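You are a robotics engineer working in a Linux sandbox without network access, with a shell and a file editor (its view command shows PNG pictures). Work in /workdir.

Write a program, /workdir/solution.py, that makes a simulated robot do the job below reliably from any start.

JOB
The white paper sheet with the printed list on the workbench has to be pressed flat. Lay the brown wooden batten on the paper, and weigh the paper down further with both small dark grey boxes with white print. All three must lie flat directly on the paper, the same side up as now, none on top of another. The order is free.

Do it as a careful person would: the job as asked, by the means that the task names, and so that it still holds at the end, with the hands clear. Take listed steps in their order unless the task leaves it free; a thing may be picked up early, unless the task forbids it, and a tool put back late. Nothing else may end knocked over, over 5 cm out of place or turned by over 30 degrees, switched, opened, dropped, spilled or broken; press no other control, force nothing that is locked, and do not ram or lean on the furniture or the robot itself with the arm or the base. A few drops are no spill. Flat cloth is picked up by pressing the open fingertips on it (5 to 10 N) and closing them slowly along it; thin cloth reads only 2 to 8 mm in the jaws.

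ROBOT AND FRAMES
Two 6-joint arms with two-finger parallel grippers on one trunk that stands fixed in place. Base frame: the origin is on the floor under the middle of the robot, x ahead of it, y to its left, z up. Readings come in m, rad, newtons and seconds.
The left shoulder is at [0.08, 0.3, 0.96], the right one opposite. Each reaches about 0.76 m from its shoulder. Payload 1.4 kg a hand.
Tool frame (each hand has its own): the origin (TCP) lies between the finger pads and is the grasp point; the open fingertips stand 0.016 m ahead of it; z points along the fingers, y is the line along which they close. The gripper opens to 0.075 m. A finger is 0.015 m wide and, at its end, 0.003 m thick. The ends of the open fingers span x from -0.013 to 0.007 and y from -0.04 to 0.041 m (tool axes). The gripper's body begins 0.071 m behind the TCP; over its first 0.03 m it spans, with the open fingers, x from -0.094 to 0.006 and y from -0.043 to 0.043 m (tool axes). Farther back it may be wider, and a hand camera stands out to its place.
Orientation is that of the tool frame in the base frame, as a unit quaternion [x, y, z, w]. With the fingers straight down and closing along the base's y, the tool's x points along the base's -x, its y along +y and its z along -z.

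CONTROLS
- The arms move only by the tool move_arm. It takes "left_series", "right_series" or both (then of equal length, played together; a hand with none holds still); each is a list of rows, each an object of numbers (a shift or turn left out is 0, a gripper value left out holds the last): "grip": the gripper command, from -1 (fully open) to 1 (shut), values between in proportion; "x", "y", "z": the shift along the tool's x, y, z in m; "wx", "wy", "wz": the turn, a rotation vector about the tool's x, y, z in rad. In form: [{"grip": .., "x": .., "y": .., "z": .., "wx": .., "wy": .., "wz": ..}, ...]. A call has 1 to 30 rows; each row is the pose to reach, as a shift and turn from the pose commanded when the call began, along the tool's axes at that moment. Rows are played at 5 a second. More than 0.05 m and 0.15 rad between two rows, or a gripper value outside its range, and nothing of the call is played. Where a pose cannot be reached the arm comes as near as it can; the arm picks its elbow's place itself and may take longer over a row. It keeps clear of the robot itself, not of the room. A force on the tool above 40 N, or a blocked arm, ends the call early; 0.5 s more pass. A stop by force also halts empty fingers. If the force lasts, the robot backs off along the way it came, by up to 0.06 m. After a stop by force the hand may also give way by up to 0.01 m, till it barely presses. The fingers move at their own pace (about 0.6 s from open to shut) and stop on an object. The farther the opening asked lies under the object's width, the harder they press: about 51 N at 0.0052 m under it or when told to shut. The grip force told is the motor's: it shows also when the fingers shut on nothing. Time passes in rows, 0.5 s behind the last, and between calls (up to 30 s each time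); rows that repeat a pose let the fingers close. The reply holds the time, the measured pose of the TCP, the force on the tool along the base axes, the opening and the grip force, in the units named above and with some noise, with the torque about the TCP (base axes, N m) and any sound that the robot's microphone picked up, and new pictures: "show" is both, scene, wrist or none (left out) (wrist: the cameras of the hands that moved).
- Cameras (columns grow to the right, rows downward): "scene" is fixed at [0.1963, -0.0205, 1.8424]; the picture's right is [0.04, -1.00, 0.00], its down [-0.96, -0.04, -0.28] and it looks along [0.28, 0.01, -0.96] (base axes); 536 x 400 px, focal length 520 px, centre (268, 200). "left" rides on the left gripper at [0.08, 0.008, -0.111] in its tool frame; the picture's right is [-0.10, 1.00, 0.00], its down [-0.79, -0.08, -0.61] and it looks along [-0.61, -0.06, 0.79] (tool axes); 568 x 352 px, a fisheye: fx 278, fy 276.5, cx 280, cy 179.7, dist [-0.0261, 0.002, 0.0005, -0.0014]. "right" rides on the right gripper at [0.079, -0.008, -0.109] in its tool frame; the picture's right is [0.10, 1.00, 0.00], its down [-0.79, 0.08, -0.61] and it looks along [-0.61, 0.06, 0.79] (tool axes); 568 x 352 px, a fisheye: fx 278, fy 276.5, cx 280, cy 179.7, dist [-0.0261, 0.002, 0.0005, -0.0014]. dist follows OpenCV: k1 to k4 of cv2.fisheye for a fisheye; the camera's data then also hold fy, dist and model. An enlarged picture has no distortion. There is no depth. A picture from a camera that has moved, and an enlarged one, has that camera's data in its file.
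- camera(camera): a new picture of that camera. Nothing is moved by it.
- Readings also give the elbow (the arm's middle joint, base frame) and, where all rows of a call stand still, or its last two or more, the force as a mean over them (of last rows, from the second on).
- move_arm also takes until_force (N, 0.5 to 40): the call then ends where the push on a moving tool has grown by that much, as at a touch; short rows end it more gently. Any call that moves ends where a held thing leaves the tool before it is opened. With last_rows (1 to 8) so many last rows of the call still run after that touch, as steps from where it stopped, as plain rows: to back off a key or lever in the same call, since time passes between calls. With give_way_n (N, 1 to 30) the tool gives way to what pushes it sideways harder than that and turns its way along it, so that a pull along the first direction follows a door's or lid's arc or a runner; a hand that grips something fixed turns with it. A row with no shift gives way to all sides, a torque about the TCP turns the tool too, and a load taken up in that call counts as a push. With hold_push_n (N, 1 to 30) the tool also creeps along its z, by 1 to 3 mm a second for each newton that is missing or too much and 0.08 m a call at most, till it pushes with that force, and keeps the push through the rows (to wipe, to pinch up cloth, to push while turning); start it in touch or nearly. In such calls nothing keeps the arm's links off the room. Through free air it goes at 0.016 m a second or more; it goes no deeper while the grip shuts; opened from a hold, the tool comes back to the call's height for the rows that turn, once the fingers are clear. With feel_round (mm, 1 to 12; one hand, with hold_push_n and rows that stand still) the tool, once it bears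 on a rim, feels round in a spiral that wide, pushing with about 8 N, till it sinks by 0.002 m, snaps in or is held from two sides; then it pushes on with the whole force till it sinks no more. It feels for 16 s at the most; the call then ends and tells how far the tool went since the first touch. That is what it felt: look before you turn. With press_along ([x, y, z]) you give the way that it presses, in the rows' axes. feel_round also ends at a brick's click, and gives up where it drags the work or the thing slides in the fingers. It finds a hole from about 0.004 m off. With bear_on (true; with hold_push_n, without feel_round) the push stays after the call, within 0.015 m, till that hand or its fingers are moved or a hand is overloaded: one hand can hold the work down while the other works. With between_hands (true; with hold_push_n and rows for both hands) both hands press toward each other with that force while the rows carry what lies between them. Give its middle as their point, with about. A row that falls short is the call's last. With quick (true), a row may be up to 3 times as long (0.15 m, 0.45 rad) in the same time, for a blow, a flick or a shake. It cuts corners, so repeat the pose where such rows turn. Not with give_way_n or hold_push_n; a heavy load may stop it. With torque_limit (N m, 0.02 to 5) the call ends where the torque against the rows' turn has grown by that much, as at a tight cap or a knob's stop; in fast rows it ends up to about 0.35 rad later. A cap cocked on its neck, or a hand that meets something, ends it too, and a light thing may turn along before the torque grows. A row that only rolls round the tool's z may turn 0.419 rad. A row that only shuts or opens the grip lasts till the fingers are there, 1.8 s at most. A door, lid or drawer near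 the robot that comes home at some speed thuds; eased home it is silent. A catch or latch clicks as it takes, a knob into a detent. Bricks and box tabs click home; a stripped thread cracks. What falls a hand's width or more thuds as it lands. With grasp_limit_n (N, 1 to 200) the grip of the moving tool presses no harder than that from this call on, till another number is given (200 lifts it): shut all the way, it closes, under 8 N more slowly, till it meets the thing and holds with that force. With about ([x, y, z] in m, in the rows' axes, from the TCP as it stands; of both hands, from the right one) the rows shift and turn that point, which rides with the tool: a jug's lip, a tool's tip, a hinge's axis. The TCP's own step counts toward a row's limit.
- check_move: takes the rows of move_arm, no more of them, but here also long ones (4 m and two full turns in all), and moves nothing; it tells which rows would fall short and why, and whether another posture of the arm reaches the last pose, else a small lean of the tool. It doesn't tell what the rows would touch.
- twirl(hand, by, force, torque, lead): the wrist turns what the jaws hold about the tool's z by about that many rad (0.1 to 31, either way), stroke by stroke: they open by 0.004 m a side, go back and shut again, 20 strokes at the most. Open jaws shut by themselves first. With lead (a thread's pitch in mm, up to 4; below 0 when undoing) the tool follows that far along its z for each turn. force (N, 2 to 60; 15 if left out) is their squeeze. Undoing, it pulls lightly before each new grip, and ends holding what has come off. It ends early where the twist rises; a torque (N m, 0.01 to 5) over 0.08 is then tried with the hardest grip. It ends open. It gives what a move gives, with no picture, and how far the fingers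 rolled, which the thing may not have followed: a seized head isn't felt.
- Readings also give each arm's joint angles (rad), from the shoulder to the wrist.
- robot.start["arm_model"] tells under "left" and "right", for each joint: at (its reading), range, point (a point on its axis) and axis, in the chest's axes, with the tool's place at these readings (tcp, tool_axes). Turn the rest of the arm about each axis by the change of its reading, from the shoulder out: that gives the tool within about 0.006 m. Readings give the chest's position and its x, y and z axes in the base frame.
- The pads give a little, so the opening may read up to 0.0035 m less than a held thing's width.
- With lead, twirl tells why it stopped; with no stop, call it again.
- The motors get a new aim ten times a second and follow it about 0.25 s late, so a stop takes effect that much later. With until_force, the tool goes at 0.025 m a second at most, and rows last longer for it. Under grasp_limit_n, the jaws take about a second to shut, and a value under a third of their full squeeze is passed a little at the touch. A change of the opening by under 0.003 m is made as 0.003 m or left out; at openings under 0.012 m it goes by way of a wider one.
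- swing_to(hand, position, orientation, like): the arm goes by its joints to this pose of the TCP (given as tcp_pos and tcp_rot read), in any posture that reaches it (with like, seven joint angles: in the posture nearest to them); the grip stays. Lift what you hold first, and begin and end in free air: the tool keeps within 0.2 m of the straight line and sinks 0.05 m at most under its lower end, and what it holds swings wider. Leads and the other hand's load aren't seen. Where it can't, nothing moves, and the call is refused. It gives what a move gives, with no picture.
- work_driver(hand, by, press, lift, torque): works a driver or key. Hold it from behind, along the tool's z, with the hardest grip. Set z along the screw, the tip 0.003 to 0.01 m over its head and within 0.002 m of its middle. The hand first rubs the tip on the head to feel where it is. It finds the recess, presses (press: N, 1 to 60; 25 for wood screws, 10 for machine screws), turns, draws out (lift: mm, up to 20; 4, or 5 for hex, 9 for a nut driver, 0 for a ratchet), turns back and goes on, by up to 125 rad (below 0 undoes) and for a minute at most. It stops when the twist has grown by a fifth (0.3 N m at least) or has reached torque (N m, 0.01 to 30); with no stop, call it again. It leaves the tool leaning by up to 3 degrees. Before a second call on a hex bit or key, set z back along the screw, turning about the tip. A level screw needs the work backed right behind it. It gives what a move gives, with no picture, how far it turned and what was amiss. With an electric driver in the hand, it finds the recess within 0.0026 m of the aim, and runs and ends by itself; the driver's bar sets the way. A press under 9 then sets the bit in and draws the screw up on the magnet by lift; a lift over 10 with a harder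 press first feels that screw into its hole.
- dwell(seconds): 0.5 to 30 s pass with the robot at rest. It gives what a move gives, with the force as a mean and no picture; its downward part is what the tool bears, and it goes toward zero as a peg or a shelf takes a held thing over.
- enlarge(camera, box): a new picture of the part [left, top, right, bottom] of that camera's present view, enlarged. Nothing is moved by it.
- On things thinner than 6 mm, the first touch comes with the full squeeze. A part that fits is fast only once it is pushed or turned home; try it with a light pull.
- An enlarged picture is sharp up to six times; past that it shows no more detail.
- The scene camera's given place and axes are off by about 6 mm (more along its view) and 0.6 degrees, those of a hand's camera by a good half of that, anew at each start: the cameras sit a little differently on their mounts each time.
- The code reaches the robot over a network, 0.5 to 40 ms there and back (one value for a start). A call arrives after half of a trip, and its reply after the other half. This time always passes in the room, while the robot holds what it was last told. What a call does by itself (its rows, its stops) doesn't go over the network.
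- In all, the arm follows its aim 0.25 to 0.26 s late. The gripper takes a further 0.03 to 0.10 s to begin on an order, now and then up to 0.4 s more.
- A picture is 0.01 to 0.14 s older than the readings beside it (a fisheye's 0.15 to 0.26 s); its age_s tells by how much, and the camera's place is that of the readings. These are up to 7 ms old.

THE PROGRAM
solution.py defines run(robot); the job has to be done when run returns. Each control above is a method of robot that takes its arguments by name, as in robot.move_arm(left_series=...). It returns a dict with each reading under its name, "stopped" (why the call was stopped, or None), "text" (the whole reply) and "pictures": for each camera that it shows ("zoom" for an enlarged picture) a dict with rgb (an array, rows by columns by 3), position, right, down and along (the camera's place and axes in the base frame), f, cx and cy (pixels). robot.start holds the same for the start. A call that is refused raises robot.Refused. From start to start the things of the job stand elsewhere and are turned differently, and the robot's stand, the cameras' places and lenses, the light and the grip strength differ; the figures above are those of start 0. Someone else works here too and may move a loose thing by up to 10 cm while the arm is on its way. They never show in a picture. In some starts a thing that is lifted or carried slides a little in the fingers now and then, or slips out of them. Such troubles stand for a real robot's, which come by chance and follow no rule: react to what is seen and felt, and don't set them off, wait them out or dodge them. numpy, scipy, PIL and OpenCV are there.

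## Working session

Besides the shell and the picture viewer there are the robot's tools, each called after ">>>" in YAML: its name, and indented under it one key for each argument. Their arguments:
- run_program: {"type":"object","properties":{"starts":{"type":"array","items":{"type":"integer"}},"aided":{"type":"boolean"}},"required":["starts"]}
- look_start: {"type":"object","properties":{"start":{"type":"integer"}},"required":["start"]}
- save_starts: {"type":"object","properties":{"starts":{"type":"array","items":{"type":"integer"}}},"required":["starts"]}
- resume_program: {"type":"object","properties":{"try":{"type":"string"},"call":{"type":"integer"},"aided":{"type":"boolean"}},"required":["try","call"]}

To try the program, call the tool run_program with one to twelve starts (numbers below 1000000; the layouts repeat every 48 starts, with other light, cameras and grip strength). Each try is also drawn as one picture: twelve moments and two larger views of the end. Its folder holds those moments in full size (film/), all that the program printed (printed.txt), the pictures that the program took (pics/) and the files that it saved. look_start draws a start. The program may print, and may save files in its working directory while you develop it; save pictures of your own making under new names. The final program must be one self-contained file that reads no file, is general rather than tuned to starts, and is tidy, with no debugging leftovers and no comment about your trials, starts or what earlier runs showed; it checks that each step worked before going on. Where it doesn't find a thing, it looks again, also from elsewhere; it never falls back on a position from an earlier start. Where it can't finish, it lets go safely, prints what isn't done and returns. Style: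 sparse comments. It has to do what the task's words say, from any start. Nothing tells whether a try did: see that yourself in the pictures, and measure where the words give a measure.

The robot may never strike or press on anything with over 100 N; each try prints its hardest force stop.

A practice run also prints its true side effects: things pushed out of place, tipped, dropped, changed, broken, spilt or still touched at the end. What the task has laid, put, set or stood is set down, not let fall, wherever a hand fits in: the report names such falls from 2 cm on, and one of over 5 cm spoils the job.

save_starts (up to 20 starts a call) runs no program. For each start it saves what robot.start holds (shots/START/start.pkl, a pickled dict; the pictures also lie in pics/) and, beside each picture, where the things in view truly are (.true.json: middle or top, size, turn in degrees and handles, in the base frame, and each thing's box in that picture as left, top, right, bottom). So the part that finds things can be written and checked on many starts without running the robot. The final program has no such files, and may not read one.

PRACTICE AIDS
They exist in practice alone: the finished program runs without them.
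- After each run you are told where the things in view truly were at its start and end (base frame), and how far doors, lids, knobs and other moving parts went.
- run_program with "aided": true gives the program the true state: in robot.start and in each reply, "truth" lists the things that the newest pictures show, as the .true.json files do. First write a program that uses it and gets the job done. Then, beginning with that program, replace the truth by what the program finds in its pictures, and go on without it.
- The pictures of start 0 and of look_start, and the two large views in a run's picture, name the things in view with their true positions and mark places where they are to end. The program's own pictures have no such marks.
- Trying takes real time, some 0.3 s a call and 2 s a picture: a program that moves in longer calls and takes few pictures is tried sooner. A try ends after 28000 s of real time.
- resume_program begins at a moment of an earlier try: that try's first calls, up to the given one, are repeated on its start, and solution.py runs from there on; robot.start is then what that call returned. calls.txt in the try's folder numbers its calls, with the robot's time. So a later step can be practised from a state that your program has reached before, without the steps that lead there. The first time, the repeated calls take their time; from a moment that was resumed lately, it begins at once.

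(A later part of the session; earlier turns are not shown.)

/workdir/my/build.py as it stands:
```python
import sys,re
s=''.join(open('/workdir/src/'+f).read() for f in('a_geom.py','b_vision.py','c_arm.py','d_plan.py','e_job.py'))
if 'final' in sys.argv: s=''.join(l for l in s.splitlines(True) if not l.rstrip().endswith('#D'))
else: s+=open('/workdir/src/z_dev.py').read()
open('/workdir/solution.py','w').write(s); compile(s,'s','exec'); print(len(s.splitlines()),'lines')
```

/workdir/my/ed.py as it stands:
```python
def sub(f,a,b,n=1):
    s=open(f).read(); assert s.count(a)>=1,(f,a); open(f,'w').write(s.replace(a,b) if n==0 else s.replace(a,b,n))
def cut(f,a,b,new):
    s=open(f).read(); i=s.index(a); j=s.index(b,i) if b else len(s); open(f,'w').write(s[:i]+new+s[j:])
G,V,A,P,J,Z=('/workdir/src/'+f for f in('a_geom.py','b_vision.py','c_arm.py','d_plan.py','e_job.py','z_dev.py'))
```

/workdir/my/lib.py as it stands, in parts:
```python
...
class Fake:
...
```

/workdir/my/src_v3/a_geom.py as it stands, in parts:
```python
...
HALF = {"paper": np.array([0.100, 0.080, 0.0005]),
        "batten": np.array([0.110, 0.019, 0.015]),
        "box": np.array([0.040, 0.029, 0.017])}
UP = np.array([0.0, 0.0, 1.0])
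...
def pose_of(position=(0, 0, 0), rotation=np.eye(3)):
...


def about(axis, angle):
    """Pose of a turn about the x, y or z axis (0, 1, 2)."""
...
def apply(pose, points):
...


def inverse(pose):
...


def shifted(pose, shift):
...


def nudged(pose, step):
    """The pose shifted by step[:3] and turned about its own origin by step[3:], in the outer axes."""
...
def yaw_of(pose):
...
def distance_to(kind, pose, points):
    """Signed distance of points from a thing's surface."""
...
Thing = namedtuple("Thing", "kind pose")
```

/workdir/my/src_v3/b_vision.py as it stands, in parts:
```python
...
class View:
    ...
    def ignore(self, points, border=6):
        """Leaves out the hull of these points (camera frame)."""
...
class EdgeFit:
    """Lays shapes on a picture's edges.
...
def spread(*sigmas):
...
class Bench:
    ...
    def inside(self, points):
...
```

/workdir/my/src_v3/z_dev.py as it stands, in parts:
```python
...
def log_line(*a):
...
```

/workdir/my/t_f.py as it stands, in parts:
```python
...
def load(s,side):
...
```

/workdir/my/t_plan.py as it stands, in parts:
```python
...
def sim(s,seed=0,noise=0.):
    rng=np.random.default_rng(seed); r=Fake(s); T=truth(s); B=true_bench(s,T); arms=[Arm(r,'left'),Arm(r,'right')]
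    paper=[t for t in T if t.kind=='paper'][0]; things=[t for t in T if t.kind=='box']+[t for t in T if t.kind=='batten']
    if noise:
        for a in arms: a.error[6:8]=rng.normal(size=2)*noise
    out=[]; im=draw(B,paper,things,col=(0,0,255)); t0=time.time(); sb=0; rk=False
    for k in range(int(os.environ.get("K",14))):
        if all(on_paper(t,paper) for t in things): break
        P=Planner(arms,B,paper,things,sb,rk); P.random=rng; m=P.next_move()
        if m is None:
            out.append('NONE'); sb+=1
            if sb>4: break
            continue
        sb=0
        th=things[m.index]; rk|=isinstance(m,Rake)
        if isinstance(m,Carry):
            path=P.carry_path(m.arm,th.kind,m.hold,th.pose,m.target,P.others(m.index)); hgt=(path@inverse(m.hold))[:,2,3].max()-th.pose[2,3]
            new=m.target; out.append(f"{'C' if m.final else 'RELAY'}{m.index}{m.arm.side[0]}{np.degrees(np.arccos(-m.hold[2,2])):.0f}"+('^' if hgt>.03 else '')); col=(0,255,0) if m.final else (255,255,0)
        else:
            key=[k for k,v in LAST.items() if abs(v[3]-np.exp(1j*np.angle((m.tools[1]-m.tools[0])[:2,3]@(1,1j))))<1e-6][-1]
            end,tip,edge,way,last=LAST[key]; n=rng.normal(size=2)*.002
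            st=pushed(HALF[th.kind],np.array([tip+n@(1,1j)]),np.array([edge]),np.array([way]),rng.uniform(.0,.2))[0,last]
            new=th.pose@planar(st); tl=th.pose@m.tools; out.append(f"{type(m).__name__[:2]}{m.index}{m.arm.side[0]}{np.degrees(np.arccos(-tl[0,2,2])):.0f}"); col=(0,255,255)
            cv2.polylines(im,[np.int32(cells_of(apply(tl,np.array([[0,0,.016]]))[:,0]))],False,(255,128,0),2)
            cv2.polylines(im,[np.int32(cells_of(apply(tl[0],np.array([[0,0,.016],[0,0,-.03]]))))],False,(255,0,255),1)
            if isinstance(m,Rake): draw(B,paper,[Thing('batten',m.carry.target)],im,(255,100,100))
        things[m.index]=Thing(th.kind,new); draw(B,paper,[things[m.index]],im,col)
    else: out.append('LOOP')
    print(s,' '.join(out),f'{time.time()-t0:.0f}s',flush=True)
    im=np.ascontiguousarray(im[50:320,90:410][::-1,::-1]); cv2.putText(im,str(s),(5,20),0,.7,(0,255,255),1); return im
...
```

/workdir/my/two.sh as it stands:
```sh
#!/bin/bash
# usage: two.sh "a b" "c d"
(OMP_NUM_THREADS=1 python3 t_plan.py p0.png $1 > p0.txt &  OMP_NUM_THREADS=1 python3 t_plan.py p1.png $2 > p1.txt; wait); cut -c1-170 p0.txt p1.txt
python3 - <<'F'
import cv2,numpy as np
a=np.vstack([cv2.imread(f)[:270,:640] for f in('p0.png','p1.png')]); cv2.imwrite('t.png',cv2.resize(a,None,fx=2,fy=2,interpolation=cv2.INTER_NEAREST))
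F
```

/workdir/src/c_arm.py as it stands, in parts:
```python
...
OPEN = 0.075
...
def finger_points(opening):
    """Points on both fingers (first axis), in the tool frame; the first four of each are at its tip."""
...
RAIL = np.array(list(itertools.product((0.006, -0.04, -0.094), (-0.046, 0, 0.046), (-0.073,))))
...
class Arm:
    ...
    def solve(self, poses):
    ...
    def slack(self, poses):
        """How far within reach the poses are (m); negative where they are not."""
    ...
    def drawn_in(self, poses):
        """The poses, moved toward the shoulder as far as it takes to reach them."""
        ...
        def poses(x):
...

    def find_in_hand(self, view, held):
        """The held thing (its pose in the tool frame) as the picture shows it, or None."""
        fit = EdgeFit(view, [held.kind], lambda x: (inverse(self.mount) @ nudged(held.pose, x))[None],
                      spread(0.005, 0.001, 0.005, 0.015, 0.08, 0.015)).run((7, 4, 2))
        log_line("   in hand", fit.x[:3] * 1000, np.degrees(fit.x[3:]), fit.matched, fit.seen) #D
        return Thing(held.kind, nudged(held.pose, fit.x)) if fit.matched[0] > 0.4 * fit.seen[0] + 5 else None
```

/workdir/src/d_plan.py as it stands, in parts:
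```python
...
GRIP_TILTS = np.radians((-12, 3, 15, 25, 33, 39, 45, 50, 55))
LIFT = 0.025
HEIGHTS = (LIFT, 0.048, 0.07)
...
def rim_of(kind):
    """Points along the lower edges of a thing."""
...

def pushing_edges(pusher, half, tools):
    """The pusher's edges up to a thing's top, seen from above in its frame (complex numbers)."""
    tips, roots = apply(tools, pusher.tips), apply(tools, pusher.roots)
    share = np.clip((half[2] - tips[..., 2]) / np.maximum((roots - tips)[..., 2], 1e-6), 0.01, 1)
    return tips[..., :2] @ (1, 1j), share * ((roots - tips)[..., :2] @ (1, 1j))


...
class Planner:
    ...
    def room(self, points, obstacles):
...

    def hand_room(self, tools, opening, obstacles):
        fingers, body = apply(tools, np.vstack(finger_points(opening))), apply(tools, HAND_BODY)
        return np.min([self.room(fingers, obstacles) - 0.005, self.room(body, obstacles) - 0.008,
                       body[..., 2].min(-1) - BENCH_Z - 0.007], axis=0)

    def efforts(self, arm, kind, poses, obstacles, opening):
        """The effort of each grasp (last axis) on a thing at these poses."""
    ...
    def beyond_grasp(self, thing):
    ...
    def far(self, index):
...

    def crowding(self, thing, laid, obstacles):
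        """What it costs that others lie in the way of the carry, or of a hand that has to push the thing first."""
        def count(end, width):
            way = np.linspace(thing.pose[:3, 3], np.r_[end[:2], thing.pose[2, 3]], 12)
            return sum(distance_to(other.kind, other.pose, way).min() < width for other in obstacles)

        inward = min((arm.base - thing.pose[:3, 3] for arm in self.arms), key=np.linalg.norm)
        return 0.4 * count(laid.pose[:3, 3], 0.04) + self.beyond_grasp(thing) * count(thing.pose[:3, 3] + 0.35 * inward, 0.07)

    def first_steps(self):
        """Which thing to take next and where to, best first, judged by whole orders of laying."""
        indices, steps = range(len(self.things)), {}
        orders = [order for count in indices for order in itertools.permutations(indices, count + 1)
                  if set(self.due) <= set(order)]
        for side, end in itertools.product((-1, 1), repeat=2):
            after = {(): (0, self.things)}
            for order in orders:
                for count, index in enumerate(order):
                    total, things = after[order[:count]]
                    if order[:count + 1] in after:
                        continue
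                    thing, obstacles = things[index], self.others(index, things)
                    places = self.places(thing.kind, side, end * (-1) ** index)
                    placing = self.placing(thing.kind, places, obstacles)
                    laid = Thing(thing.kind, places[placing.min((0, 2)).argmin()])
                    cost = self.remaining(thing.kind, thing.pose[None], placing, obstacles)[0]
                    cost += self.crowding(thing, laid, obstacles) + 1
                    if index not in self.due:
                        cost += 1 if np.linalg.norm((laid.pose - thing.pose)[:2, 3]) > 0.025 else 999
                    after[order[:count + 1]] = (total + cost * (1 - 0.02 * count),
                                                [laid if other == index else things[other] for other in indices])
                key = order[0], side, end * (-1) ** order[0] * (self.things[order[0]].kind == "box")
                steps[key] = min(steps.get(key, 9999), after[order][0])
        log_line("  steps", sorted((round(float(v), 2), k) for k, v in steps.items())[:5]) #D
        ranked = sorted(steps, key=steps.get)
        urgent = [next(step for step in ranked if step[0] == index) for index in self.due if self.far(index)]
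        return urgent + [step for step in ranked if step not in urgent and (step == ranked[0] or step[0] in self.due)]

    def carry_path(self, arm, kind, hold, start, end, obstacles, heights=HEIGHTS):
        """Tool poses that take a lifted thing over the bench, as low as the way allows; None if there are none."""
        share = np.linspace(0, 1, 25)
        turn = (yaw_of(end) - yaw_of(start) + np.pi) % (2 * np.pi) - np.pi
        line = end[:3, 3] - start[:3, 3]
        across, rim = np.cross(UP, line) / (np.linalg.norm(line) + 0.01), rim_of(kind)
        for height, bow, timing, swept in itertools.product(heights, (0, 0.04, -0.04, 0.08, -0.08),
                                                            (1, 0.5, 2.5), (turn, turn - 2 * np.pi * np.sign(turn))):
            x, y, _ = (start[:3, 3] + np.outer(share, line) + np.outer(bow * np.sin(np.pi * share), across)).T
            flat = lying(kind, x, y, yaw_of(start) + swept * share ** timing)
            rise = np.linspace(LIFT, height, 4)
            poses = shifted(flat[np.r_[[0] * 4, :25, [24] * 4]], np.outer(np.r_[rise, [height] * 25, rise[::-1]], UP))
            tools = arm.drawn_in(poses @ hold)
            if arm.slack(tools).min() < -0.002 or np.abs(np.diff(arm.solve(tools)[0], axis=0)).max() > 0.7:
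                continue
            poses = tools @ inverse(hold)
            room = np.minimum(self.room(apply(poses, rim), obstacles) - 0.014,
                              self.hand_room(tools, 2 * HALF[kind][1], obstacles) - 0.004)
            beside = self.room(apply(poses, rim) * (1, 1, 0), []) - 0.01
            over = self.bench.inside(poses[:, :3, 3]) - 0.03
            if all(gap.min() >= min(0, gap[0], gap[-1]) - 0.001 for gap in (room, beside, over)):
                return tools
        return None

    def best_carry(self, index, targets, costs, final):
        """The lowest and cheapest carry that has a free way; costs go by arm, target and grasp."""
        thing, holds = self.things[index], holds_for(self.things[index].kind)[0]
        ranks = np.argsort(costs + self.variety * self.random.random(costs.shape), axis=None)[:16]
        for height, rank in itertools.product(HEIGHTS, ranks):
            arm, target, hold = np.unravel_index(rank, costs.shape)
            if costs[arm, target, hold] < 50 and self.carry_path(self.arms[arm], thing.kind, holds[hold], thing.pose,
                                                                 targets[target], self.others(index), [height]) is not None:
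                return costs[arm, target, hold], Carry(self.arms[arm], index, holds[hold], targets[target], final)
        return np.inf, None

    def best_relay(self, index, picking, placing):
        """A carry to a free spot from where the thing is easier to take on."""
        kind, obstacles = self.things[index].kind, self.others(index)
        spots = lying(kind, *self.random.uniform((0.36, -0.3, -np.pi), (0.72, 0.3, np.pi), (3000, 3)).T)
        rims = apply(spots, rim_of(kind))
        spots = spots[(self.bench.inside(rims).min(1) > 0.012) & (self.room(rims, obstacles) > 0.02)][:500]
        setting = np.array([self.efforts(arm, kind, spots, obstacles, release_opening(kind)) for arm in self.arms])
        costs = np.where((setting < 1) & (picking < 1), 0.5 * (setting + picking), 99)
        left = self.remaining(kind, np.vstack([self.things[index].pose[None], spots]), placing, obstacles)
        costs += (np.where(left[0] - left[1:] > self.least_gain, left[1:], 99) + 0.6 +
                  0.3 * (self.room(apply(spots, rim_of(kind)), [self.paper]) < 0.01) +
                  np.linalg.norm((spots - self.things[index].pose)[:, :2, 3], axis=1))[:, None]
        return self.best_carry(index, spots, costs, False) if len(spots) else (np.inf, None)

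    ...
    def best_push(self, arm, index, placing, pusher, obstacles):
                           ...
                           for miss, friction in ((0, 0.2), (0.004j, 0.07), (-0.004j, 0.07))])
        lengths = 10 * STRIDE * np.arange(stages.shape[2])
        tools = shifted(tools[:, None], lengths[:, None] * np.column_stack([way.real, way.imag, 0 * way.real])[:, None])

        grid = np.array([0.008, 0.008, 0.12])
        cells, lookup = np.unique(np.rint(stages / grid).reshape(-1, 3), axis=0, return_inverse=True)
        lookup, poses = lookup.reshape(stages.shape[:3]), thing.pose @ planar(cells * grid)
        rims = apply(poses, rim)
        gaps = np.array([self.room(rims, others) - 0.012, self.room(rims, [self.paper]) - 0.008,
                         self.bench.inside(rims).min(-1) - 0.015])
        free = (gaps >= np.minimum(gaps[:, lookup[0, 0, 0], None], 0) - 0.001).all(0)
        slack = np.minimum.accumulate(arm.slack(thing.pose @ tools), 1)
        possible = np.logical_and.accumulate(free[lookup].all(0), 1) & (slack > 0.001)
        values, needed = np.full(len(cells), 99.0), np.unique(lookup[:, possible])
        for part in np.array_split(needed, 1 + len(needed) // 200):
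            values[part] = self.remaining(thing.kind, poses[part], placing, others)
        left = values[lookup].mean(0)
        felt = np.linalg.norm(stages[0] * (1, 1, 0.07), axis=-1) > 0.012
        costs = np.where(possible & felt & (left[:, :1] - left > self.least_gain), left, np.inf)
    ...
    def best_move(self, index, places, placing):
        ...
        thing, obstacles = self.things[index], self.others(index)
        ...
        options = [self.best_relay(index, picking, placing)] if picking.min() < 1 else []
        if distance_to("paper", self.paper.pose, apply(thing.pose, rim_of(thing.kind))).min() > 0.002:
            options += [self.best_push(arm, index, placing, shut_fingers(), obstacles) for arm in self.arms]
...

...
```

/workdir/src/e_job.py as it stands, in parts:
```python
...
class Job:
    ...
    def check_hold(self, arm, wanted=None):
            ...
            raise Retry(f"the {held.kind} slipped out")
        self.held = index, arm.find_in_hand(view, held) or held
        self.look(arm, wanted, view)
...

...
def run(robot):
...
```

```bash
cd /workdir/my; cat > t_hand.py <<'F'
from lib import *
import glob
r=Fake(0)
def one(d):
    L,F=pickle.load(open(d+'/log.pkl','rb'))
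    for f in F:
        if not f.get('held'): continue
        rep=L[f['log']][1]; arm=Arm(r,f['side']); arm.mount=f['mount']; kind,pose=f['held'][0]
        view=View(rep['pictures'][f['side']],f['before'])
        for part in (*finger_points(f['opening']), RAIL * (1, 1.3, 0.86)): view.ignore(apply(inverse(arm.mount), part))
        view.usable[300:, 100:470] = 0
        down=-f['after'][2,:3]*(1,0,1); out=[]
        for sag in (0,.016):
            p=shifted(pose,down*sag)
            fit=EdgeFit(view,[kind],lambda x:(inverse(arm.mount)@nudged(p,x))[None],spread(0.005, 0.001, 0.005, 0.015, 0.08, 0.015)).run((7,4,2))
            out.append((fit.matched[0]/(fit.seen[0]+12),(nudged(p,fit.x)-pose)[:3,3]@down*1000,fit.matched[0],fit.seen[0]))
        tr=[t for t in rep.get('truth') or [] if t['name'].endswith(kind)]
        est=(f['after']@pose)[:3,3]; t=min(tr,key=lambda t:np.linalg.norm(np.array(t['centre'])-est),default=None)
        true=(est[2]-t['centre'][2])*1000 if t else np.nan
        print(d[-11:],f['n'],kind,f'truesag {true:.0f}',*[f'| {a:.2f} sag {b:.0f} {m:.0f}/{s:.0f}' for a,b,m,s in out],'WIN' if out[1][0]>out[0][0]+.05 and out[1][1]-out[0][1]>4 else '',flush=True)
for d in sys.argv[1:]: one(d)
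F
export OMP_NUM_THREADS=1; (python3 t_hand.py ../runs/019_* > h0.txt & python3 t_hand.py ../runs/020_* > h1.txt; wait); cat h0.txt h1.txt > h.txt; wc -l h.txt; grep WIN h.txt; echo; awk '{if ($5>7 || $5<-7) print}' h.txt | head -40; awk '{print $5}' h.txt | sort -n | uniq -c | tr '\n' ' '
```

```text
230 h.txt
019_start15 13 box truesag 21 | 0.19 sag 3 13/57 | 0.80 sag 21 71/77 WIN
019_start15 14 box truesag 22 | 0.26 sag 4 18/58 | 0.70 sag 21 65/81 WIN
019_start21 24 box truesag -2 | 0.47 sag 0 32/56 | 0.59 sag 16 45/64 WIN
020_start27 23 box truesag 24 | 0.13 sag -0 7/40 | 0.70 sag 27 56/68 WIN
020_start29 19 box truesag 3 | 0.37 sag 1 25/55 | 0.47 sag 11 38/68 WIN
020_start40 13 box truesag 1 | 0.44 sag -0 31/58 | 0.52 sag 14 42/69 WIN

019_start15 13 box truesag 21 | 0.19 sag 3 13/57 | 0.80 sag 21 71/77 WIN
019_start15 14 box truesag 22 | 0.26 sag 4 18/58 | 0.70 sag 21 65/81 WIN
019_start18 21 box truesag 10 | 0.56 sag 0 27/36 | 0.70 sag 1 51/61 
020_start27 23 box truesag 24 | 0.13 sag -0 7/40 | 0.70 sag 27 56/68 WIN
020_start28 24 box truesag -12 | 0.49 sag 0 37/63 | 0.49 sag 1 37/63 
020_start35 15 box truesag -10 | 0.50 sag 0 40/68 | 0.49 sag 1 40/69 
020_start43 22 box truesag 10 | 0.65 sag -0 37/45 | 0.11 sag 17 6/44 
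      1 -12       1 -10       1 -6       1 -5       4 -4      14 -3      26 -2      47 -1      37 -0      27 0      44 1       8 2       5 3       3 4       5 5       1 7       2 10       1 21       1 22       1 24 
```

```bash
cd /workdir/my; cat > /tmp/e.py <<'F'
from ed import *
cut(A,"    def find_in_hand(",None,'''    def find_in_hand(self, view, held):
        """The held thing (its pose in the tool frame) as the picture shows it; it may have slid down."""
        def fitted(sag, doubt):
            pose = shifted(held.pose, -sag * self.pose()[2, :3] * (1, 0, 1))
            fit = EdgeFit(view, [held.kind], lambda x: (inverse(self.mount) @ nudged(pose, x))[None],
                          spread(0.005, 0.001, 0.005, 0.015, 0.08, 0.015)).run((7, 4, 2))
            log_line("   in hand", fit.x[:3] * 1000, np.degrees(fit.x[3:]), fit.matched, fit.seen, sag) #D
            return fit.matched[0] / (fit.seen[0] + 12) - doubt, nudged(pose, fit.x)

        options = (0.35, held.pose), fitted(0, 0), fitted(0.016, 0.2)
        return Thing(held.kind, max(options, key=lambda option: option[0])[1])
''')
sub(J,"arm.find_in_hand(view, held) or held","arm.find_in_hand(view, held)")
sub(P,"LIFT = 0.025","LIFT = 0.030")
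sub(P,"return 0.4 * count(laid","return 1.0 * count(laid")
F
PYTHONPATH=. python3 /tmp/e.py;  K=20 N=0.005 timeout 575 ./two.sh "0 1 2 3 4 5 6 7 8 9 10 11 13 14 15 16 17 18 19 20 21 22" "23 24 25 26 27 28 29 30 31 32 33 34 35 37 38 40 41 42 43 44 46 47"
```

```text
0 C2r33^ C1r50^ Pu0r48 C0r33^ 12s
1 C2r33^ C0r50^ C1l25^ 8s
2 C1l25^ C2r50^ C0r50^ 9s
3 C2r39 Pu0r68 C0r50^ C1r45^ 12s
4 C2r25^ C1l39^ C0r55^ 10s
5 C0r39^ Pu1l38 C1l33^ RELAY2l50^ C2r33^ 26s
6 C0r25^ C1l15^ C2r50^ 10s
7 C2r39^ Pu1l48 C1l33^ Pu0r68 C0l55^ 21s
8 C1l25^ C2r50^ Pu0r48 C0r39^ 16s
9 C2r39 C1l45^ C0r50^ 11s
10 C2r15^ C1l33^ Pu0r68 C0r55^ 16s
11 C2l39^ C1l33^ C0r55^ 10s
13 C2r33^ C1r50^ Pu0r48 C0r50^ 14s
14 C2r15^ C1l25^ C0r33^ 9s
15 C1l15^ C0r45^ C2r39 10s
16 Pu1l68 C2r39^ C1l55^ C0r55^ 14s
17 C2r25^ C1l25^ C0r50^ 10s
18 C0r25^ C2r45^ C1r55^ 9s
19 C2r39 C0r45^ C1r55^ 9s
20 C1l25^ C2r33^ C0r45^ 11s
21 C1l15^ C2r15^ Pu0r48 C0r33^ 15s
22 C0r25^ C1l25^ Pu2r48 C2r45^ 14s
23 C2r39^ C0r50^ C1l25^ 9s
24 C1l15^ C0r39^ RELAY2l55^ C2r45^ 14s
25 C0r25^ Pu2r48 C2r45^ Pu1l48 C1l39^ 21s
26 C2r39 C1r55^ Pu0r68 C0r50^ 15s
27 C2r45^ C1l39^ C0r50^ 9s
28 C2r33^ C1l33^ Pu0r38 C0r39^ 17s
29 C2r15^ C1l15^ C0r45^ 11s
30 C2r39^ C1l33^ C0r55^ 10s
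31 C2r39 C1l33^ C0r39^ 9s
32 C2r39^ C1r50^ C0r33^ 10s
33 C1l15^ C2r25^ Pu0r68 C0r50^ 16s
34 C2r33^ C1l25^ C0r39^ 10s
35 C2r45^ C1l39^ Pu0r48 C0r33^ 19s
37 Pu1l38 C1l25^ Pu0r48 C0r50^ RELAY2l55^ C2r39 26s
38 C0r15^ C1l39^ Pu2l68 Pu2r48 C2r39^ 19s
40 C1l33^ C0r39^ C2r45^ 9s
41 C0r39^ C2r45^ C1l25^ 9s
42 C2r39^ Pu0l68 C0r45^ C1l33^ 14s
43 C2r15^ C0r25^ C1l45^ 10s
44 Pu2r38 C2r45^ C0r50^ Pu1l38 C1l45^ 22s
46 C2r45^ C1l55^ C0r55^ 7s
47 C0r25^ C1l39^ C2r50^ 9s
```

```bash
cd /workdir/my; cat > /tmp/e.py <<'F'
from ed import *
sub('t_plan.py',"hgt>.03","hgt>.04")
sub(P,"def pushing_edges(",'''def ways(start, turns, end, height):
    """Poses of a thing on ways between two places: straight or bowed, turning early or late."""
    share, rise = np.linspace(0, 1, 25), np.linspace(LIFT, height, 4)
    chord = (end - start)[:3, 3] * (1, 1, 0)
    across = np.cross(UP, chord) / (np.linalg.norm(chord) + 0.01)
    for bow, timing, turn in itertools.product((0, 0.04, -0.04, 0.08, -0.08), (1, 0.5, 2.5), turns):
        middles = np.r_[start[:2, 3], end[2, 3]] + np.outer(share, chord) + np.outer(bow * np.sin(np.pi * share), across)
        flat = pose_of(middles) @ about(2, yaw_of(start) + turn * share ** timing)
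        yield shifted(flat[np.r_[[0] * 4, :25, [24] * 4]], np.outer(np.r_[rise, [height] * 25, rise[::-1]], UP))


def no_tighter(gaps):
    """Whether the gaps along a way stay open, or as open as at its ends."""
    return gaps.min() >= min(0, gaps[0], gaps[-1]) - 0.001


def pushing_edges(''')
cut(P,"    def crowding(","    def first_steps(",'''    def passes(self, kind, poses, obstacles):
        """Whether a thing keeps clear of others along these poses, never over the clutter nor beyond the bench."""
        rims = apply(poses, rim_of(kind))
        return (no_tighter(self.room(rims, obstacles) - 0.014) and no_tighter(self.room(rims * (1, 1, 0), []) - 0.01) and
                no_tighter(self.bench.inside(poses[:, :3, 3]) - 0.03))

    def crowding(self, thing, laid, obstacles):
        """What it costs that others lie in the way of a low carry, or of a hand that has to push the thing first."""
        turn = (yaw_of(laid.pose) - yaw_of(thing.pose) + np.pi / 2) % np.pi - np.pi / 2
        low = any(self.passes(thing.kind, way, obstacles) for way in ways(thing.pose, [turn], laid.pose, LIFT))
        inward = min((arm.base - thing.pose[:3, 3] for arm in self.arms), key=np.linalg.norm) * (1, 1, 0)
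        lane = thing.pose[:3, 3] + np.outer(np.linspace(0, 0.35, 12), inward)
        blocking = sum(distance_to(other.kind, other.pose, lane).min() < 0.07 for other in obstacles)
        return 1.5 * (not low) + self.beyond_grasp(thing) * blocking

''')
cut(P,"        share = np.linspace(0, 1, 25)\n        turn =","    def best_carry(",'''        turn = (yaw_of(end) - yaw_of(start) + np.pi) % (2 * np.pi) - np.pi
        for height in heights:
            for way in ways(start, (turn, turn - 2 * np.pi * np.sign(turn)), end, height):
                tools = arm.drawn_in(way @ hold)
                if (arm.slack(tools).min() > -0.002 and np.abs(np.diff(arm.solve(tools)[0], axis=0)).max() < 0.7 and
                        self.passes(kind, tools @ inverse(hold), obstacles) and
                        no_tighter(self.hand_room(tools, 2 * HALF[kind][1], obstacles) - 0.004)):
                    return tools
        return None

''')
F
PYTHONPATH=. python3 /tmp/e.py;  K=20 N=0.005 timeout 575 ./two.sh "0 1 2 3 4 5 6 7 8 9 10 11 13 14 15 16 17 18 19 20 21 22" "23 24 25 26 27 28 29 30 31 32 33 34 35 37 38 40 41 42 43 44 46 47"
```

```text
0 C2r33 C1r50 Pu0r48 C0r33 15s
1 C2r33 C1l39 C0r50 9s
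2 C2r45 C1l25 C0r50 9s
3 C2r39 Pu0r68 C1r45 C0r50 12s
4 C2r25 C1l39 C0r55 9s
5 C0r39 Pu1l38 C1l33 RELAY2l50 C2r33 24s
6 C0r25 C1l15 C2r50 9s
7 C2r39 Pu1l48 C1l33 Pu0r68 C0l55 18s
8 C2r45 C1l25 Pu0r48 C0r39 16s
9 C2r39 C1l45 C0r50 11s
10 C2r15 C1l33 Pu0r68 C0r55 16s
11 C2l39 C1l33 C0r55 11s
13 C2r33 C1r50 Pu0r48 C0r50 16s
14 C2r15 C0r33 C1l39 10s
15 C1l15 C0r45 C2r39 11s
16 C2r39 C0r55 Pu1r68 C1l50 14s
17 C2r25 C1l25 C0r50 11s
18 C0r12 C2r45 C1l50 11s
19 C2r39 C0r45 C1r55 11s
20 C2r33 C1l25 C0r45 11s
21 C2r15 C1l25 Pu0r48 C0r33 17s
22 C0r25 C1l25 Pu2r48 C2r45 17s
23 C2r39 C1l25 C0r50 10s
24 C1l15 C0r39 RELAY2l55 C2r45 16s
25 C0r25 Pu2r48 C2r45 Pu1l48 C1l39 21s
26 C2r39 C1r55 Pu0r68 C0r50 13s
27 C2r45 C1l39 C0r50 8s
28 C2r33 C1l33 Pu0r38 C0r39 15s
29 C2r15 C0r45 C1l15 9s
30 C2r39 C1l33 C0r55 9s
31 C2r39 C1l33 C0r39 8s
32 C2r39 C1r50 C0r33 10s
33 C2r25 C1l25 Pu0r68 C0r50 16s
34 C2r33 C1l25 C0r39 10s
35 C2r45 C1l39 Pu0r48 C0r33 19s
37 Pu1l38 C1l25 Pu0r48 C0r50 RELAY2l55 C2r39 30s
38 C0r15 C1l39 Pu2l68 Pu2r48 C2r39 20s
40 C1l33 C0r39 C2r45 11s
41 C0r39 C2r45 C1l25 10s
42 C2r39 C1l33 Pu0l68 C0r50 16s
43 C2r15 C0r25 C1l45 11s
44 Pu2r38 C2r45 C0r50 Pu1l38 C1l45 26s
46 C2r45 C1l55 C0r55 9s
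47 C0r25 C1l39 C2r50 11s
```

```bash
cd /workdir/my; K=24 N=0.004 timeout 575 ./two.sh "36 136 236 336 12 112 212" "45 145 245 345 39 139 239"; cd ..; python3 my/build.py
```

```text
36 RELAY2r50 Ra1l55 Ra1l55 C2r50 C0r45^ C0l50 NONE Pu1l68 NONE NONE Pu1l57 Ra1r55 Pu1l48 Pu1l68 Ra1r55 Ra1r55 C1l55^ 129s
36 RELAY2r50 Ra1l55 Ra1r55 C2r50 C0r45^ C0l50 C1l55^ 24s
36 RELAY2r50 Ra1l55 Ra1r55 Ra1r55 Pu1l57 Ra1r55 C0r45^ C0l50 C2r50 NONE Ra1l55 NONE NONE Pu1l68 Ra1r55 NONE NONE NONE Pu1l57 Pu1l68 Pu1l68 C1l55^ 184s
36 RELAY2r50 Ra1l55 Ra1r55 Pu1l57 Ra1r55 Pu1l68 Pu1l68 C0r45^ C0l50 C2r45 C1l55^ 45s
12 RELAY2r39 Ra1l55 Ra1r55 C2r50 C1l55 RELAY0r50 C0l45^ 27s
12 RELAY2r39 Ra1l55 Ra1r55 C2r50 C1l55 RELAY0r50 C0l45^ 29s
12 RELAY2r39 Ra1l55 Ra1r55 C0r55^ C0l45 C2l50 C1l55^ 26s
45 Ra1l55 Pu1l57 Pu1l68 Pu1l68 Pu1l57 C2l50 C1l55 C0l55^ 31s
45 Ra1l55 Pu1l57 Pu1l68 Pu1l68 Pu1l57 C2l50 C1l55 C0l55^ 32s
45 Ra1l55 Pu1l48 Ra1l55 C2l50 C0l55^ NONE NONE Pu1l48 Pu1l57 Pu1l68 Ra1l55 Pu1l68 NONE NONE Pu1l68 C0l39 C1l55^ 108s
45 Ra1l55 Pu1l68 Pu1l68 Pu1l68 C2l50 C0l55 C1l55^ 28s
39 Ra1l55 Ra1l55 C2l45 RELAY1r55 C1l50 C0r50 21s
39 Ra1l55 Ra1l55 C2l45 C1r55 RELAY0r50 C0l50 22s
39 Ra1l55 Ra1l55 C2l45 C1r55 C1l50 C0r50 17s
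1432 lines
```

```bash
cd /workdir/my; cat > /tmp/e.py <<'F'
from ed import *
sub('t_plan.py',"        things[m.index]=Thing(th.kind,new);","        log_line(out[-1],new[:2,3],round(np.degrees(yaw_of(new))%180),'eff',[P.efforts(a,th.kind,new,[],OPEN).min().round(2) for a in arms])\n        things[m.index]=Thing(th.kind,new);")
F
PYTHONPATH=. python3 /tmp/e.py; V=1 K=8 N=0.004 timeout 575 ./two.sh "36" "245"
```

```text
  steps [(16.64, (0, -1, -1)), (17.23, (1, -1, 1)), (17.4, (2, 1, 0)), (18.11, (0, 1, -1)), (18.13, (2, -1, 0))]
  prep 2 [2.15, inf, 2.55]
  prep 1 [inf, inf, 11.94, inf]
RELAY2r50 [ 0.64 -0.11] 154 eff [np.float64(0.47), np.float64(0.27)]
  steps [(16.94, (2, 1, 0)), (17.61, (2, -1, 0)), (17.64, (0, -1, -1)), (18.39, (1, -1, 1)), (18.48, (1, 1, 1))]
  prep 1 [13.98, inf, 11.05, inf]
Ra1l55 [0.75 0.1 ] 52 eff [np.float64(5.58), np.float64(4.53)]
  steps [(13.82, (1, -1, 1)), (13.84, (1, 1, 1)), (14.39, (2, -1, 0)), (14.55, (1, -1, -1)), (15.01, (0, -1, -1))]
  prep 1 [9.08, inf, 6.26, 8.52]
Ra1l55 [0.74 0.16] 21 eff [np.float64(2.5), np.float64(4.72)]
  steps [(9.73, (2, -1, 0)), (9.76, (0, -1, -1)), (10.1, (0, -1, 1)), (10.1, (1, -1, 1)), (10.23, (1, 1, 1))]
  prep 1 [inf, inf, inf, inf]
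C2r50 [ 0.6  -0.02] 4 eff [np.float64(0.27), np.float64(0.12)]
  steps [(8.5, (0, -1, -1)), (9.27, (1, -1, 1)), (9.6, (0, -1, 1)), (9.65, (1, -1, -1)), (114.61, (1, 1, 1))]
  prep 1 [inf, inf, inf, inf]
C0r45^ [0.55 0.06] 19 eff [np.float64(0.09), np.float64(0.13)]
  steps [(7.93, (0, -1, 1)), (107.66, (1, -1, 1)), (111.25, (1, 1, -1)), (111.29, (1, 1, 1)), (111.97, (1, -1, -1))]
  prep 1 [inf, inf, inf, inf]
C0l50 [0.64 0.06] 169 eff [np.float64(0.17), np.float64(2.85)]
  steps [(5.75, (1, -1, -1)), (8.05, (0, -1, -1)), (111.28, (1, 1, 1)), (111.85, (1, 1, -1)), (111.95, (1, -1, 1))]
  prep 1 [inf, inf, inf, inf]
  prep 1 [inf, inf, inf, inf]
  prep 1 [inf, inf, inf, inf]
  prep 1 [inf, inf, inf, inf]
  steps [(5.75, (1, -1, -1)), (8.05, (0, -1, -1)), (111.28, (1, 1, 1)), (111.85, (1, 1, -1)), (111.95, (1, -1, 1))]
  prep 1 [5.82, inf, inf, inf]
Pu1l68 [0.74 0.15] 14 eff [np.float64(2.27), np.float64(4.79)]
36 RELAY2r50 Ra1l55 Ra1l55 C2r50 C0r45^ C0l50 NONE Pu1l68 LOOP 58s
  steps [(15.54, (2, 1, 0)), (16.19, (1, -1, -1)), (16.22, (1, -1, 1)), (16.22, (1, 1, -1)), (16.23, (1, 1, 1))]
  prep 2 [1.76, 1.58, 1.71]
  prep 1 [10.14, inf, 7.62, 11.66]
Ra1l55 [0.73 0.32] 115 eff [np.float64(4.48), np.float64(10.87)]
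  steps [(12.11, (2, -1, 0)), (12.2, (0, 1, -1)), (12.22, (1, -1, -1)), (12.22, (1, -1, 1)), (12.22, (1, 1, 1))]
  prep 1 [6.45, inf, 7.03, inf]
Pu1l48 [0.74 0.32] 121 eff [np.float64(4.04), np.float64(11.3)]
  steps [(11.9, (2, -1, 0)), (12.0, (1, -1, -1)), (12.0, (1, -1, 1)), (12.01, (0, 1, -1)), (12.01, (1, 1, 1))]
  prep 1 [6.31, inf, 6.24, inf]
Ra1l55 [0.73 0.33] 125 eff [np.float64(3.58), np.float64(11.62)]
  steps [(11.13, (2, -1, 0)), (11.21, (1, -1, -1)), (11.21, (1, -1, 1)), (11.22, (1, 1, 1)), (11.23, (0, 1, -1))]
  prep 1 [inf, inf, inf, inf]
C2l50 [0.6  0.18] 4 eff [np.float64(0.04), np.float64(2.74)]
  steps [(9.56, (1, -1, -1)), (9.56, (1, -1, 1)), (10.57, (0, -1, -1)), (11.96, (0, -1, 1)), (114.81, (1, 1, -1))]
  prep 1 [inf, inf, inf, inf]
  prep 1 [inf, inf, inf, inf]
C0l55^ [0.55 0.27] 4 eff [np.float64(0.0), np.float64(4.72)]
  steps [(6.95, (1, -1, 1)), (10.3, (0, -1, 1)), (111.51, (1, 1, -1)), (111.62, (1, 1, 1)), (113.01, (1, -1, -1))]
  prep 1 [inf, inf, inf, inf]
  prep 1 [inf, inf, inf, inf]
  prep 1 [inf, inf, inf, inf]
  prep 1 [inf, inf, inf, inf]
  steps [(6.95, (1, -1, 1)), (10.3, (0, -1, 1)), (111.51, (1, 1, -1)), (111.62, (1, 1, 1)), (113.01, (1, -1, -1))]
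  prep 1 [inf, inf, inf, inf]
  prep 1 [inf, inf, inf, inf]
  prep 1 [inf, inf, inf, inf]
  prep 1 [inf, inf, inf, inf]
  steps [(6.95, (1, -1, 1)), (10.3, (0, -1, 1)), (111.51, (1, 1, -1)), (111.62, (1, 1, 1)), (113.01, (1, -1, -1))]
  prep 1 [5.79, inf, 7.02, inf]
Pu1l48 [0.74 0.31] 131 eff [np.float64(3.34), np.float64(11.95)]
45 Ra1l55 Pu1l48 Ra1l55 C2l50 C0l55^ NONE NONE Pu1l48 LOOP 65s
```

View /workdir/my/t.png

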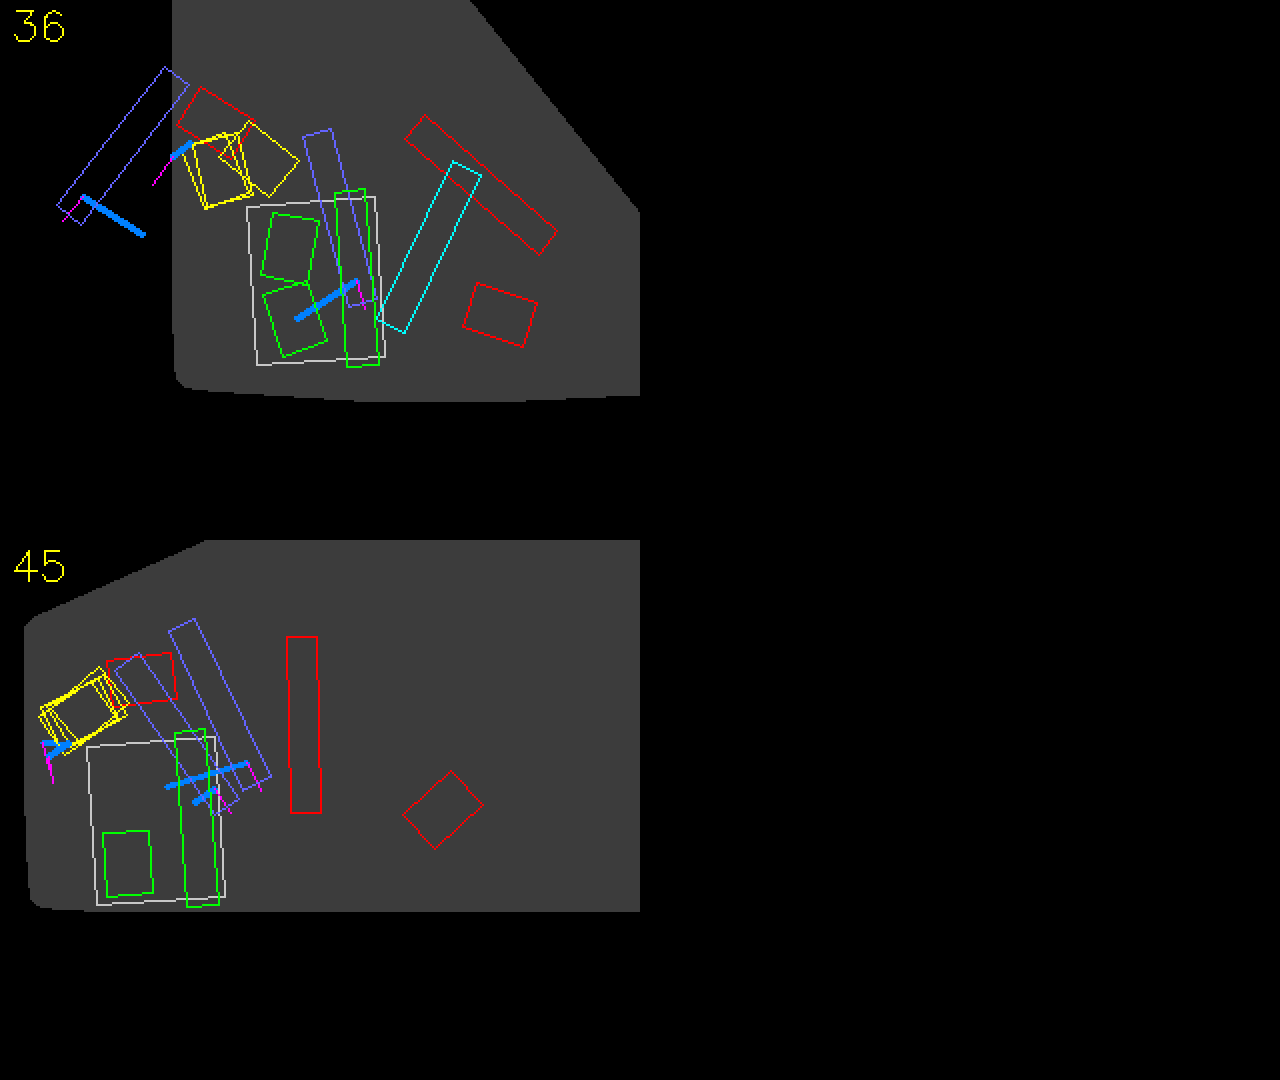

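```bash
cd /workdir/my; cat > /tmp/e.py <<'F'
from ed import *
sub(P,"""        gaps = np.array([self.room(rims, others) - 0.012, self.room(rims, [self.paper]) - 0.008,
                         self.bench.inside(rims).min(-1) - 0.015])
""","""        gaps = np.array([self.room(rims, others) - 0.012, self.bench.inside(poses[:, :3, 3]) - 0.045,
                         self.off_paper(rims) - (-0.004 if self.far(index) else 0.008)])
""")
sub(P,"    def hand_room(",'''    def off_paper(self, rims):
        """How far these outlines keep off the paper, seen from above."""
        return (np.abs(apply(inverse(self.paper.pose), rims)) - HALF["paper"])[..., :2].max(-1).min(-1)

    def hand_room(''')
sub(P,"""if distance_to("paper", self.paper.pose, apply(thing.pose, rim_of(thing.kind))).min() > 0.002:""","""if self.off_paper(apply(thing.pose, rim_of(thing.kind))) > -0.008:""")
sub(P,"0.3 * (self.room(apply(spots, rim_of(kind)), [self.paper]) < 0.01)","0.3 * (self.off_paper(apply(spots, rim_of(kind))) < 0.01)")
F
PYTHONPATH=. python3 /tmp/e.py; K=24 N=0.004 timeout 575 ./two.sh "36 136 236 336 436 536 12 112 212" "45 145 245 345 445 545 39 139 239"
```

```text
36 RELAY2r50 Ra1l55 Ra1r55 Ra1r55 Pu1l57 Pu1l68 C2r50 C0r45^ C0l50 C1l55^ 34s
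36 RELAY2r50 Ra1l55 Ra1r55 C1l55 C2r50 C0r50^ 19s
36 RELAY2r50 Ra1l55 Ra1r55 C0r45^ C0l50 C2r50 C1l55^ 23s
36 RELAY2r50 Ra1l55 Ra1r55 C2r39 C1l55 C0r50^ 22s
36 RELAY2r50 Ra1l55 Ra1l55 Pu1r68 C2r45 C0r45^ C0l50 C1l55^ 28s
36 RELAY2r50 Ra1l55 C2r33 C0r45^ NONE NONE NONE NONE NONE 22s
12 RELAY2r39 Ra1l55 Ra1r55 C0r50^ C0l45 C1l50 C2l50^ 27s
12 RELAY2r39 Ra1l55 Ra1r55 C2r50 C1l55 RELAY0r50 C0l45^ 30s
12 RELAY2r39 Ra1l55 Ra1r55 C0r55^ C0l45 C1l55 C2l50^ 27s
45 Ra1l55 Pu1l68 Ra1l55 Pu1l57 Pu1l68 C2l50 C1l55 C0l55^ 34s
45 Ra1l55 Pu1l57 Pu1l57 Ra1l55 Pu1l68 C1l55 C2l50 C0l55^ 45s
45 Ra1l55 Ra1l55 Pu1l57 Pu1l57 C2l50 C1l55 C0l55^ 27s
45 Ra1l55 Pu1l68 Pu1l68 Pu1l68 Pu1l57 C2l50 C1l55 C0l55^ 35s
45 Ra1l55 Ra1l55 Pu1l68 Pu1l68 Pu1l57 C2l50 C1l55 Pu0r48 C0l45^ 43s
45 Ra1l55 Ra1l55 Pu1l57 Pu1l57 C2l50 C1l55 C0l55^ 30s
39 Ra1r55 Ra1l55 C1l55 RELAY0r50 C2l45 C0l45^ 23s
39 Ra1r55 Ra1l55 C1l55 RELAY0r50 C2l50 C0l50^ 23s
39 Ra1r55 Ra1l55 C1l55 RELAY0r50 C0l45^ C2l45 23s
```

```bash
cd /workdir/my; V=1 K=4 N=0.004 timeout 575 ./two.sh "536" "112"
```

```text
  steps [(16.72, (0, -1, -1)), (17.34, (1, -1, 1)), (17.54, (2, 1, 0)), (18.22, (2, -1, 0)), (18.24, (0, 1, -1))]
  prep 2 [1.95, inf, 2.55]
  prep 1 [13.79, inf, 11.16, 13.26]
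RELAY2r50 [ 0.59 -0.12] 175 eff [np.float64(0.49), np.float64(0.04)]
  steps [(17.08, (2, 1, 0)), (17.45, (0, -1, -1)), (17.55, (2, -1, 0)), (18.54, (1, 1, -1)), (18.62, (1, 1, 1))]
  prep 1 [13.76, inf, 10.07, 13.08]
Ra1l55 [0.73 0.08] 56 eff [np.float64(5.92), np.float64(4.15)]
  steps [(12.65, (1, 1, -1)), (12.7, (1, 1, 1)), (13.1, (2, -1, 0)), (13.17, (1, -1, -1)), (13.29, (1, -1, 1))]
  prep 1 []
  prep 1 []
C2r33 [ 0.6  -0.02] 4 eff [np.float64(0.27), np.float64(0.12)]
  steps [(12.04, (1, -1, -1)), (12.85, (0, -1, -1)), (13.17, (1, -1, 1)), (116.84, (2, 1, 0)), (116.99, (1, 1, 1))]
  prep 1 []
C0r45^ [0.55 0.06] 19 eff [np.float64(0.09), np.float64(0.13)]
36 RELAY2r50 Ra1l55 C2r33 C0r45^ LOOP 13s
  steps [(18.46, (2, 1, 0)), (19.42, (0, -1, -1)), (19.42, (2, -1, 0)), (19.68, (1, -1, 1)), (19.72, (1, -1, -1))]
  prep 2 [1.33, 1.75, 1.61]
  prep 1 [inf, inf, 11.93, 14.5]
RELAY2r39 [ 0.62 -0.13] 164 eff [np.float64(0.58), np.float64(0.12)]
  steps [(17.96, (2, 1, 0)), (19.42, (0, -1, -1)), (19.42, (2, -1, 0)), (19.68, (1, -1, 1)), (19.72, (1, -1, -1))]
  prep 1 [inf, inf, 11.48, 14.48]
Ra1l55 [0.78 0.13] 157 eff [np.float64(2.91), np.float64(7.29)]
  steps [(14.39, (2, 1, 0)), (15.71, (1, -1, 1)), (15.75, (1, -1, -1)), (15.83, (0, -1, -1)), (16.12, (1, 1, 1))]
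  prep 1 [9.53, inf, 5.93, 2.62]
Ra1r55 [0.74 0.2 ] 180 eff [np.float64(0.74), np.float64(6.46)]
  steps [(7.28, (2, -1, 0)), (7.29, (1, -1, 1)), (7.33, (1, -1, -1)), (7.68, (1, 1, 1)), (7.75, (1, 1, -1))]
C2r50 [0.6  0.08] 4 eff [np.float64(0.07), np.float64(0.38)]
12 RELAY2r39 Ra1l55 Ra1r55 C2r50 LOOP 19s
```

View /workdir/my/t.png

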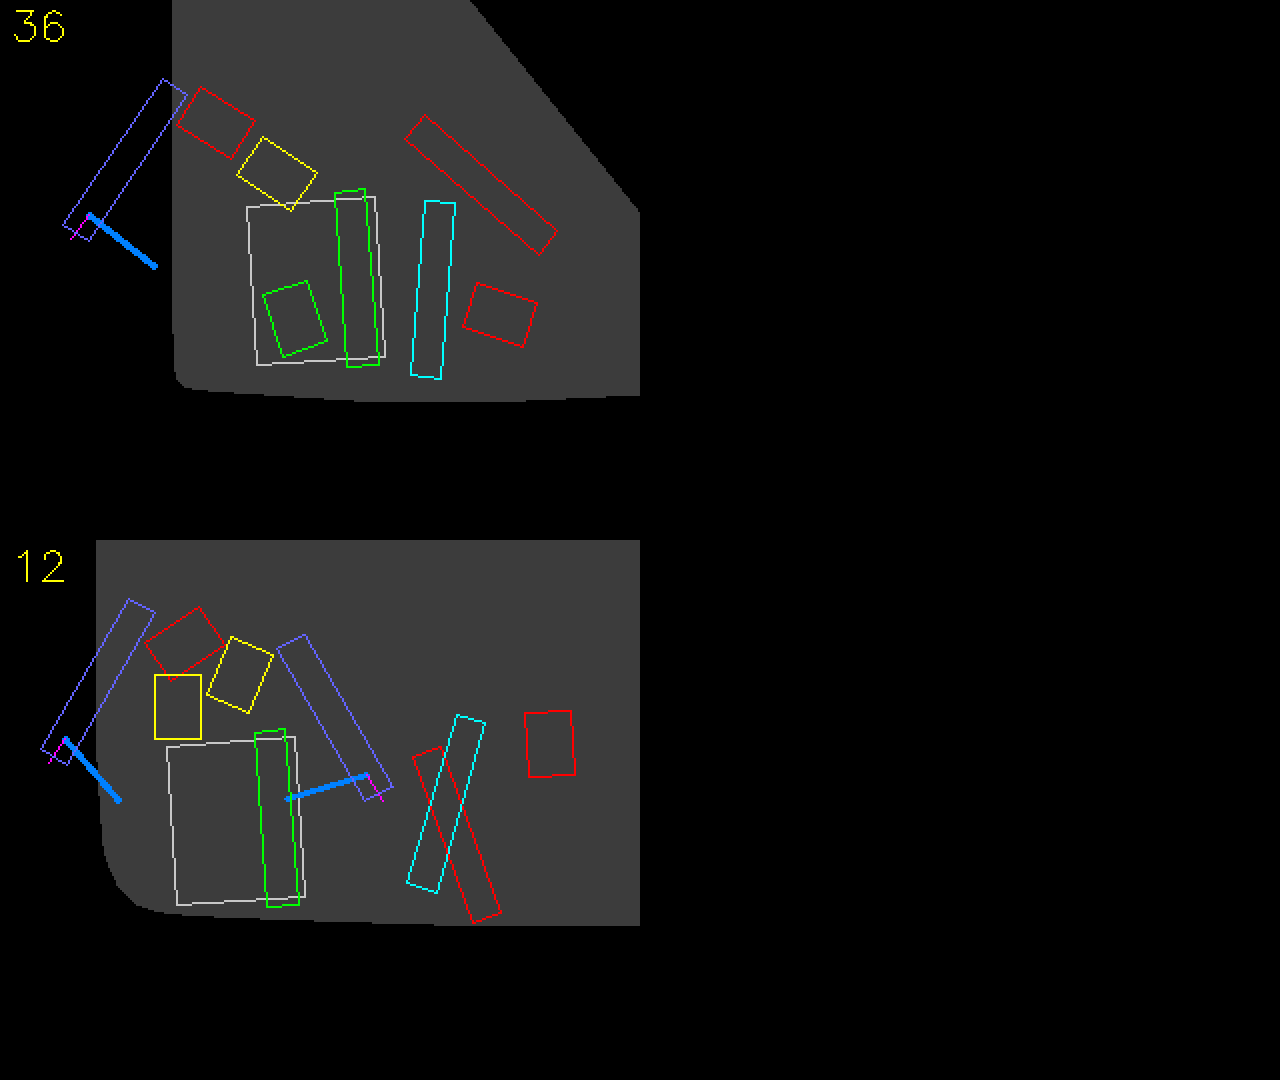

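```bash
cd /workdir/my; cat > /tmp/e.py <<'F'
from ed import *
sub(P,"""if self.off_paper(apply(thing.pose, rim_of(thing.kind))) > -0.008:""","""if picking.min() >= 1 or self.off_paper(apply(thing.pose, rim_of(thing.kind))) > 0:""")
F
PYTHONPATH=. python3 /tmp/e.py; K=24 N=0.004 timeout 400 ./two.sh "536 636 736" "645 745"; cd ..; python3 my/build.py
```

```text
36 RELAY2r50 Ra1l55 Ra1r55 Ra1r55 Pu1l68 Pu1l57 C0r45^ C0l50 C2r45 C1l55^ 33s
36 RELAY2r55 Ra1l55 Ra1l55 Pu1l57 C0r45^ C0l50 C2r45 C1l55^ 26s
36 RELAY2r50 Ra1l55 Ra1r55 Ra1r55 Ra1l55 Pu1l57 C0r45^ C2r45 C0l50 C1l55^ 35s
45 Ra1l55 Ra1l55 Pu1l68 Pu1l57 C2l50 C1l55 C0l55^ 23s
45 Ra1l55 Ra1l55 Pu1l68 Pu1l57 C2l50 C1l55 C0l55^ 28s
1436 lines
```

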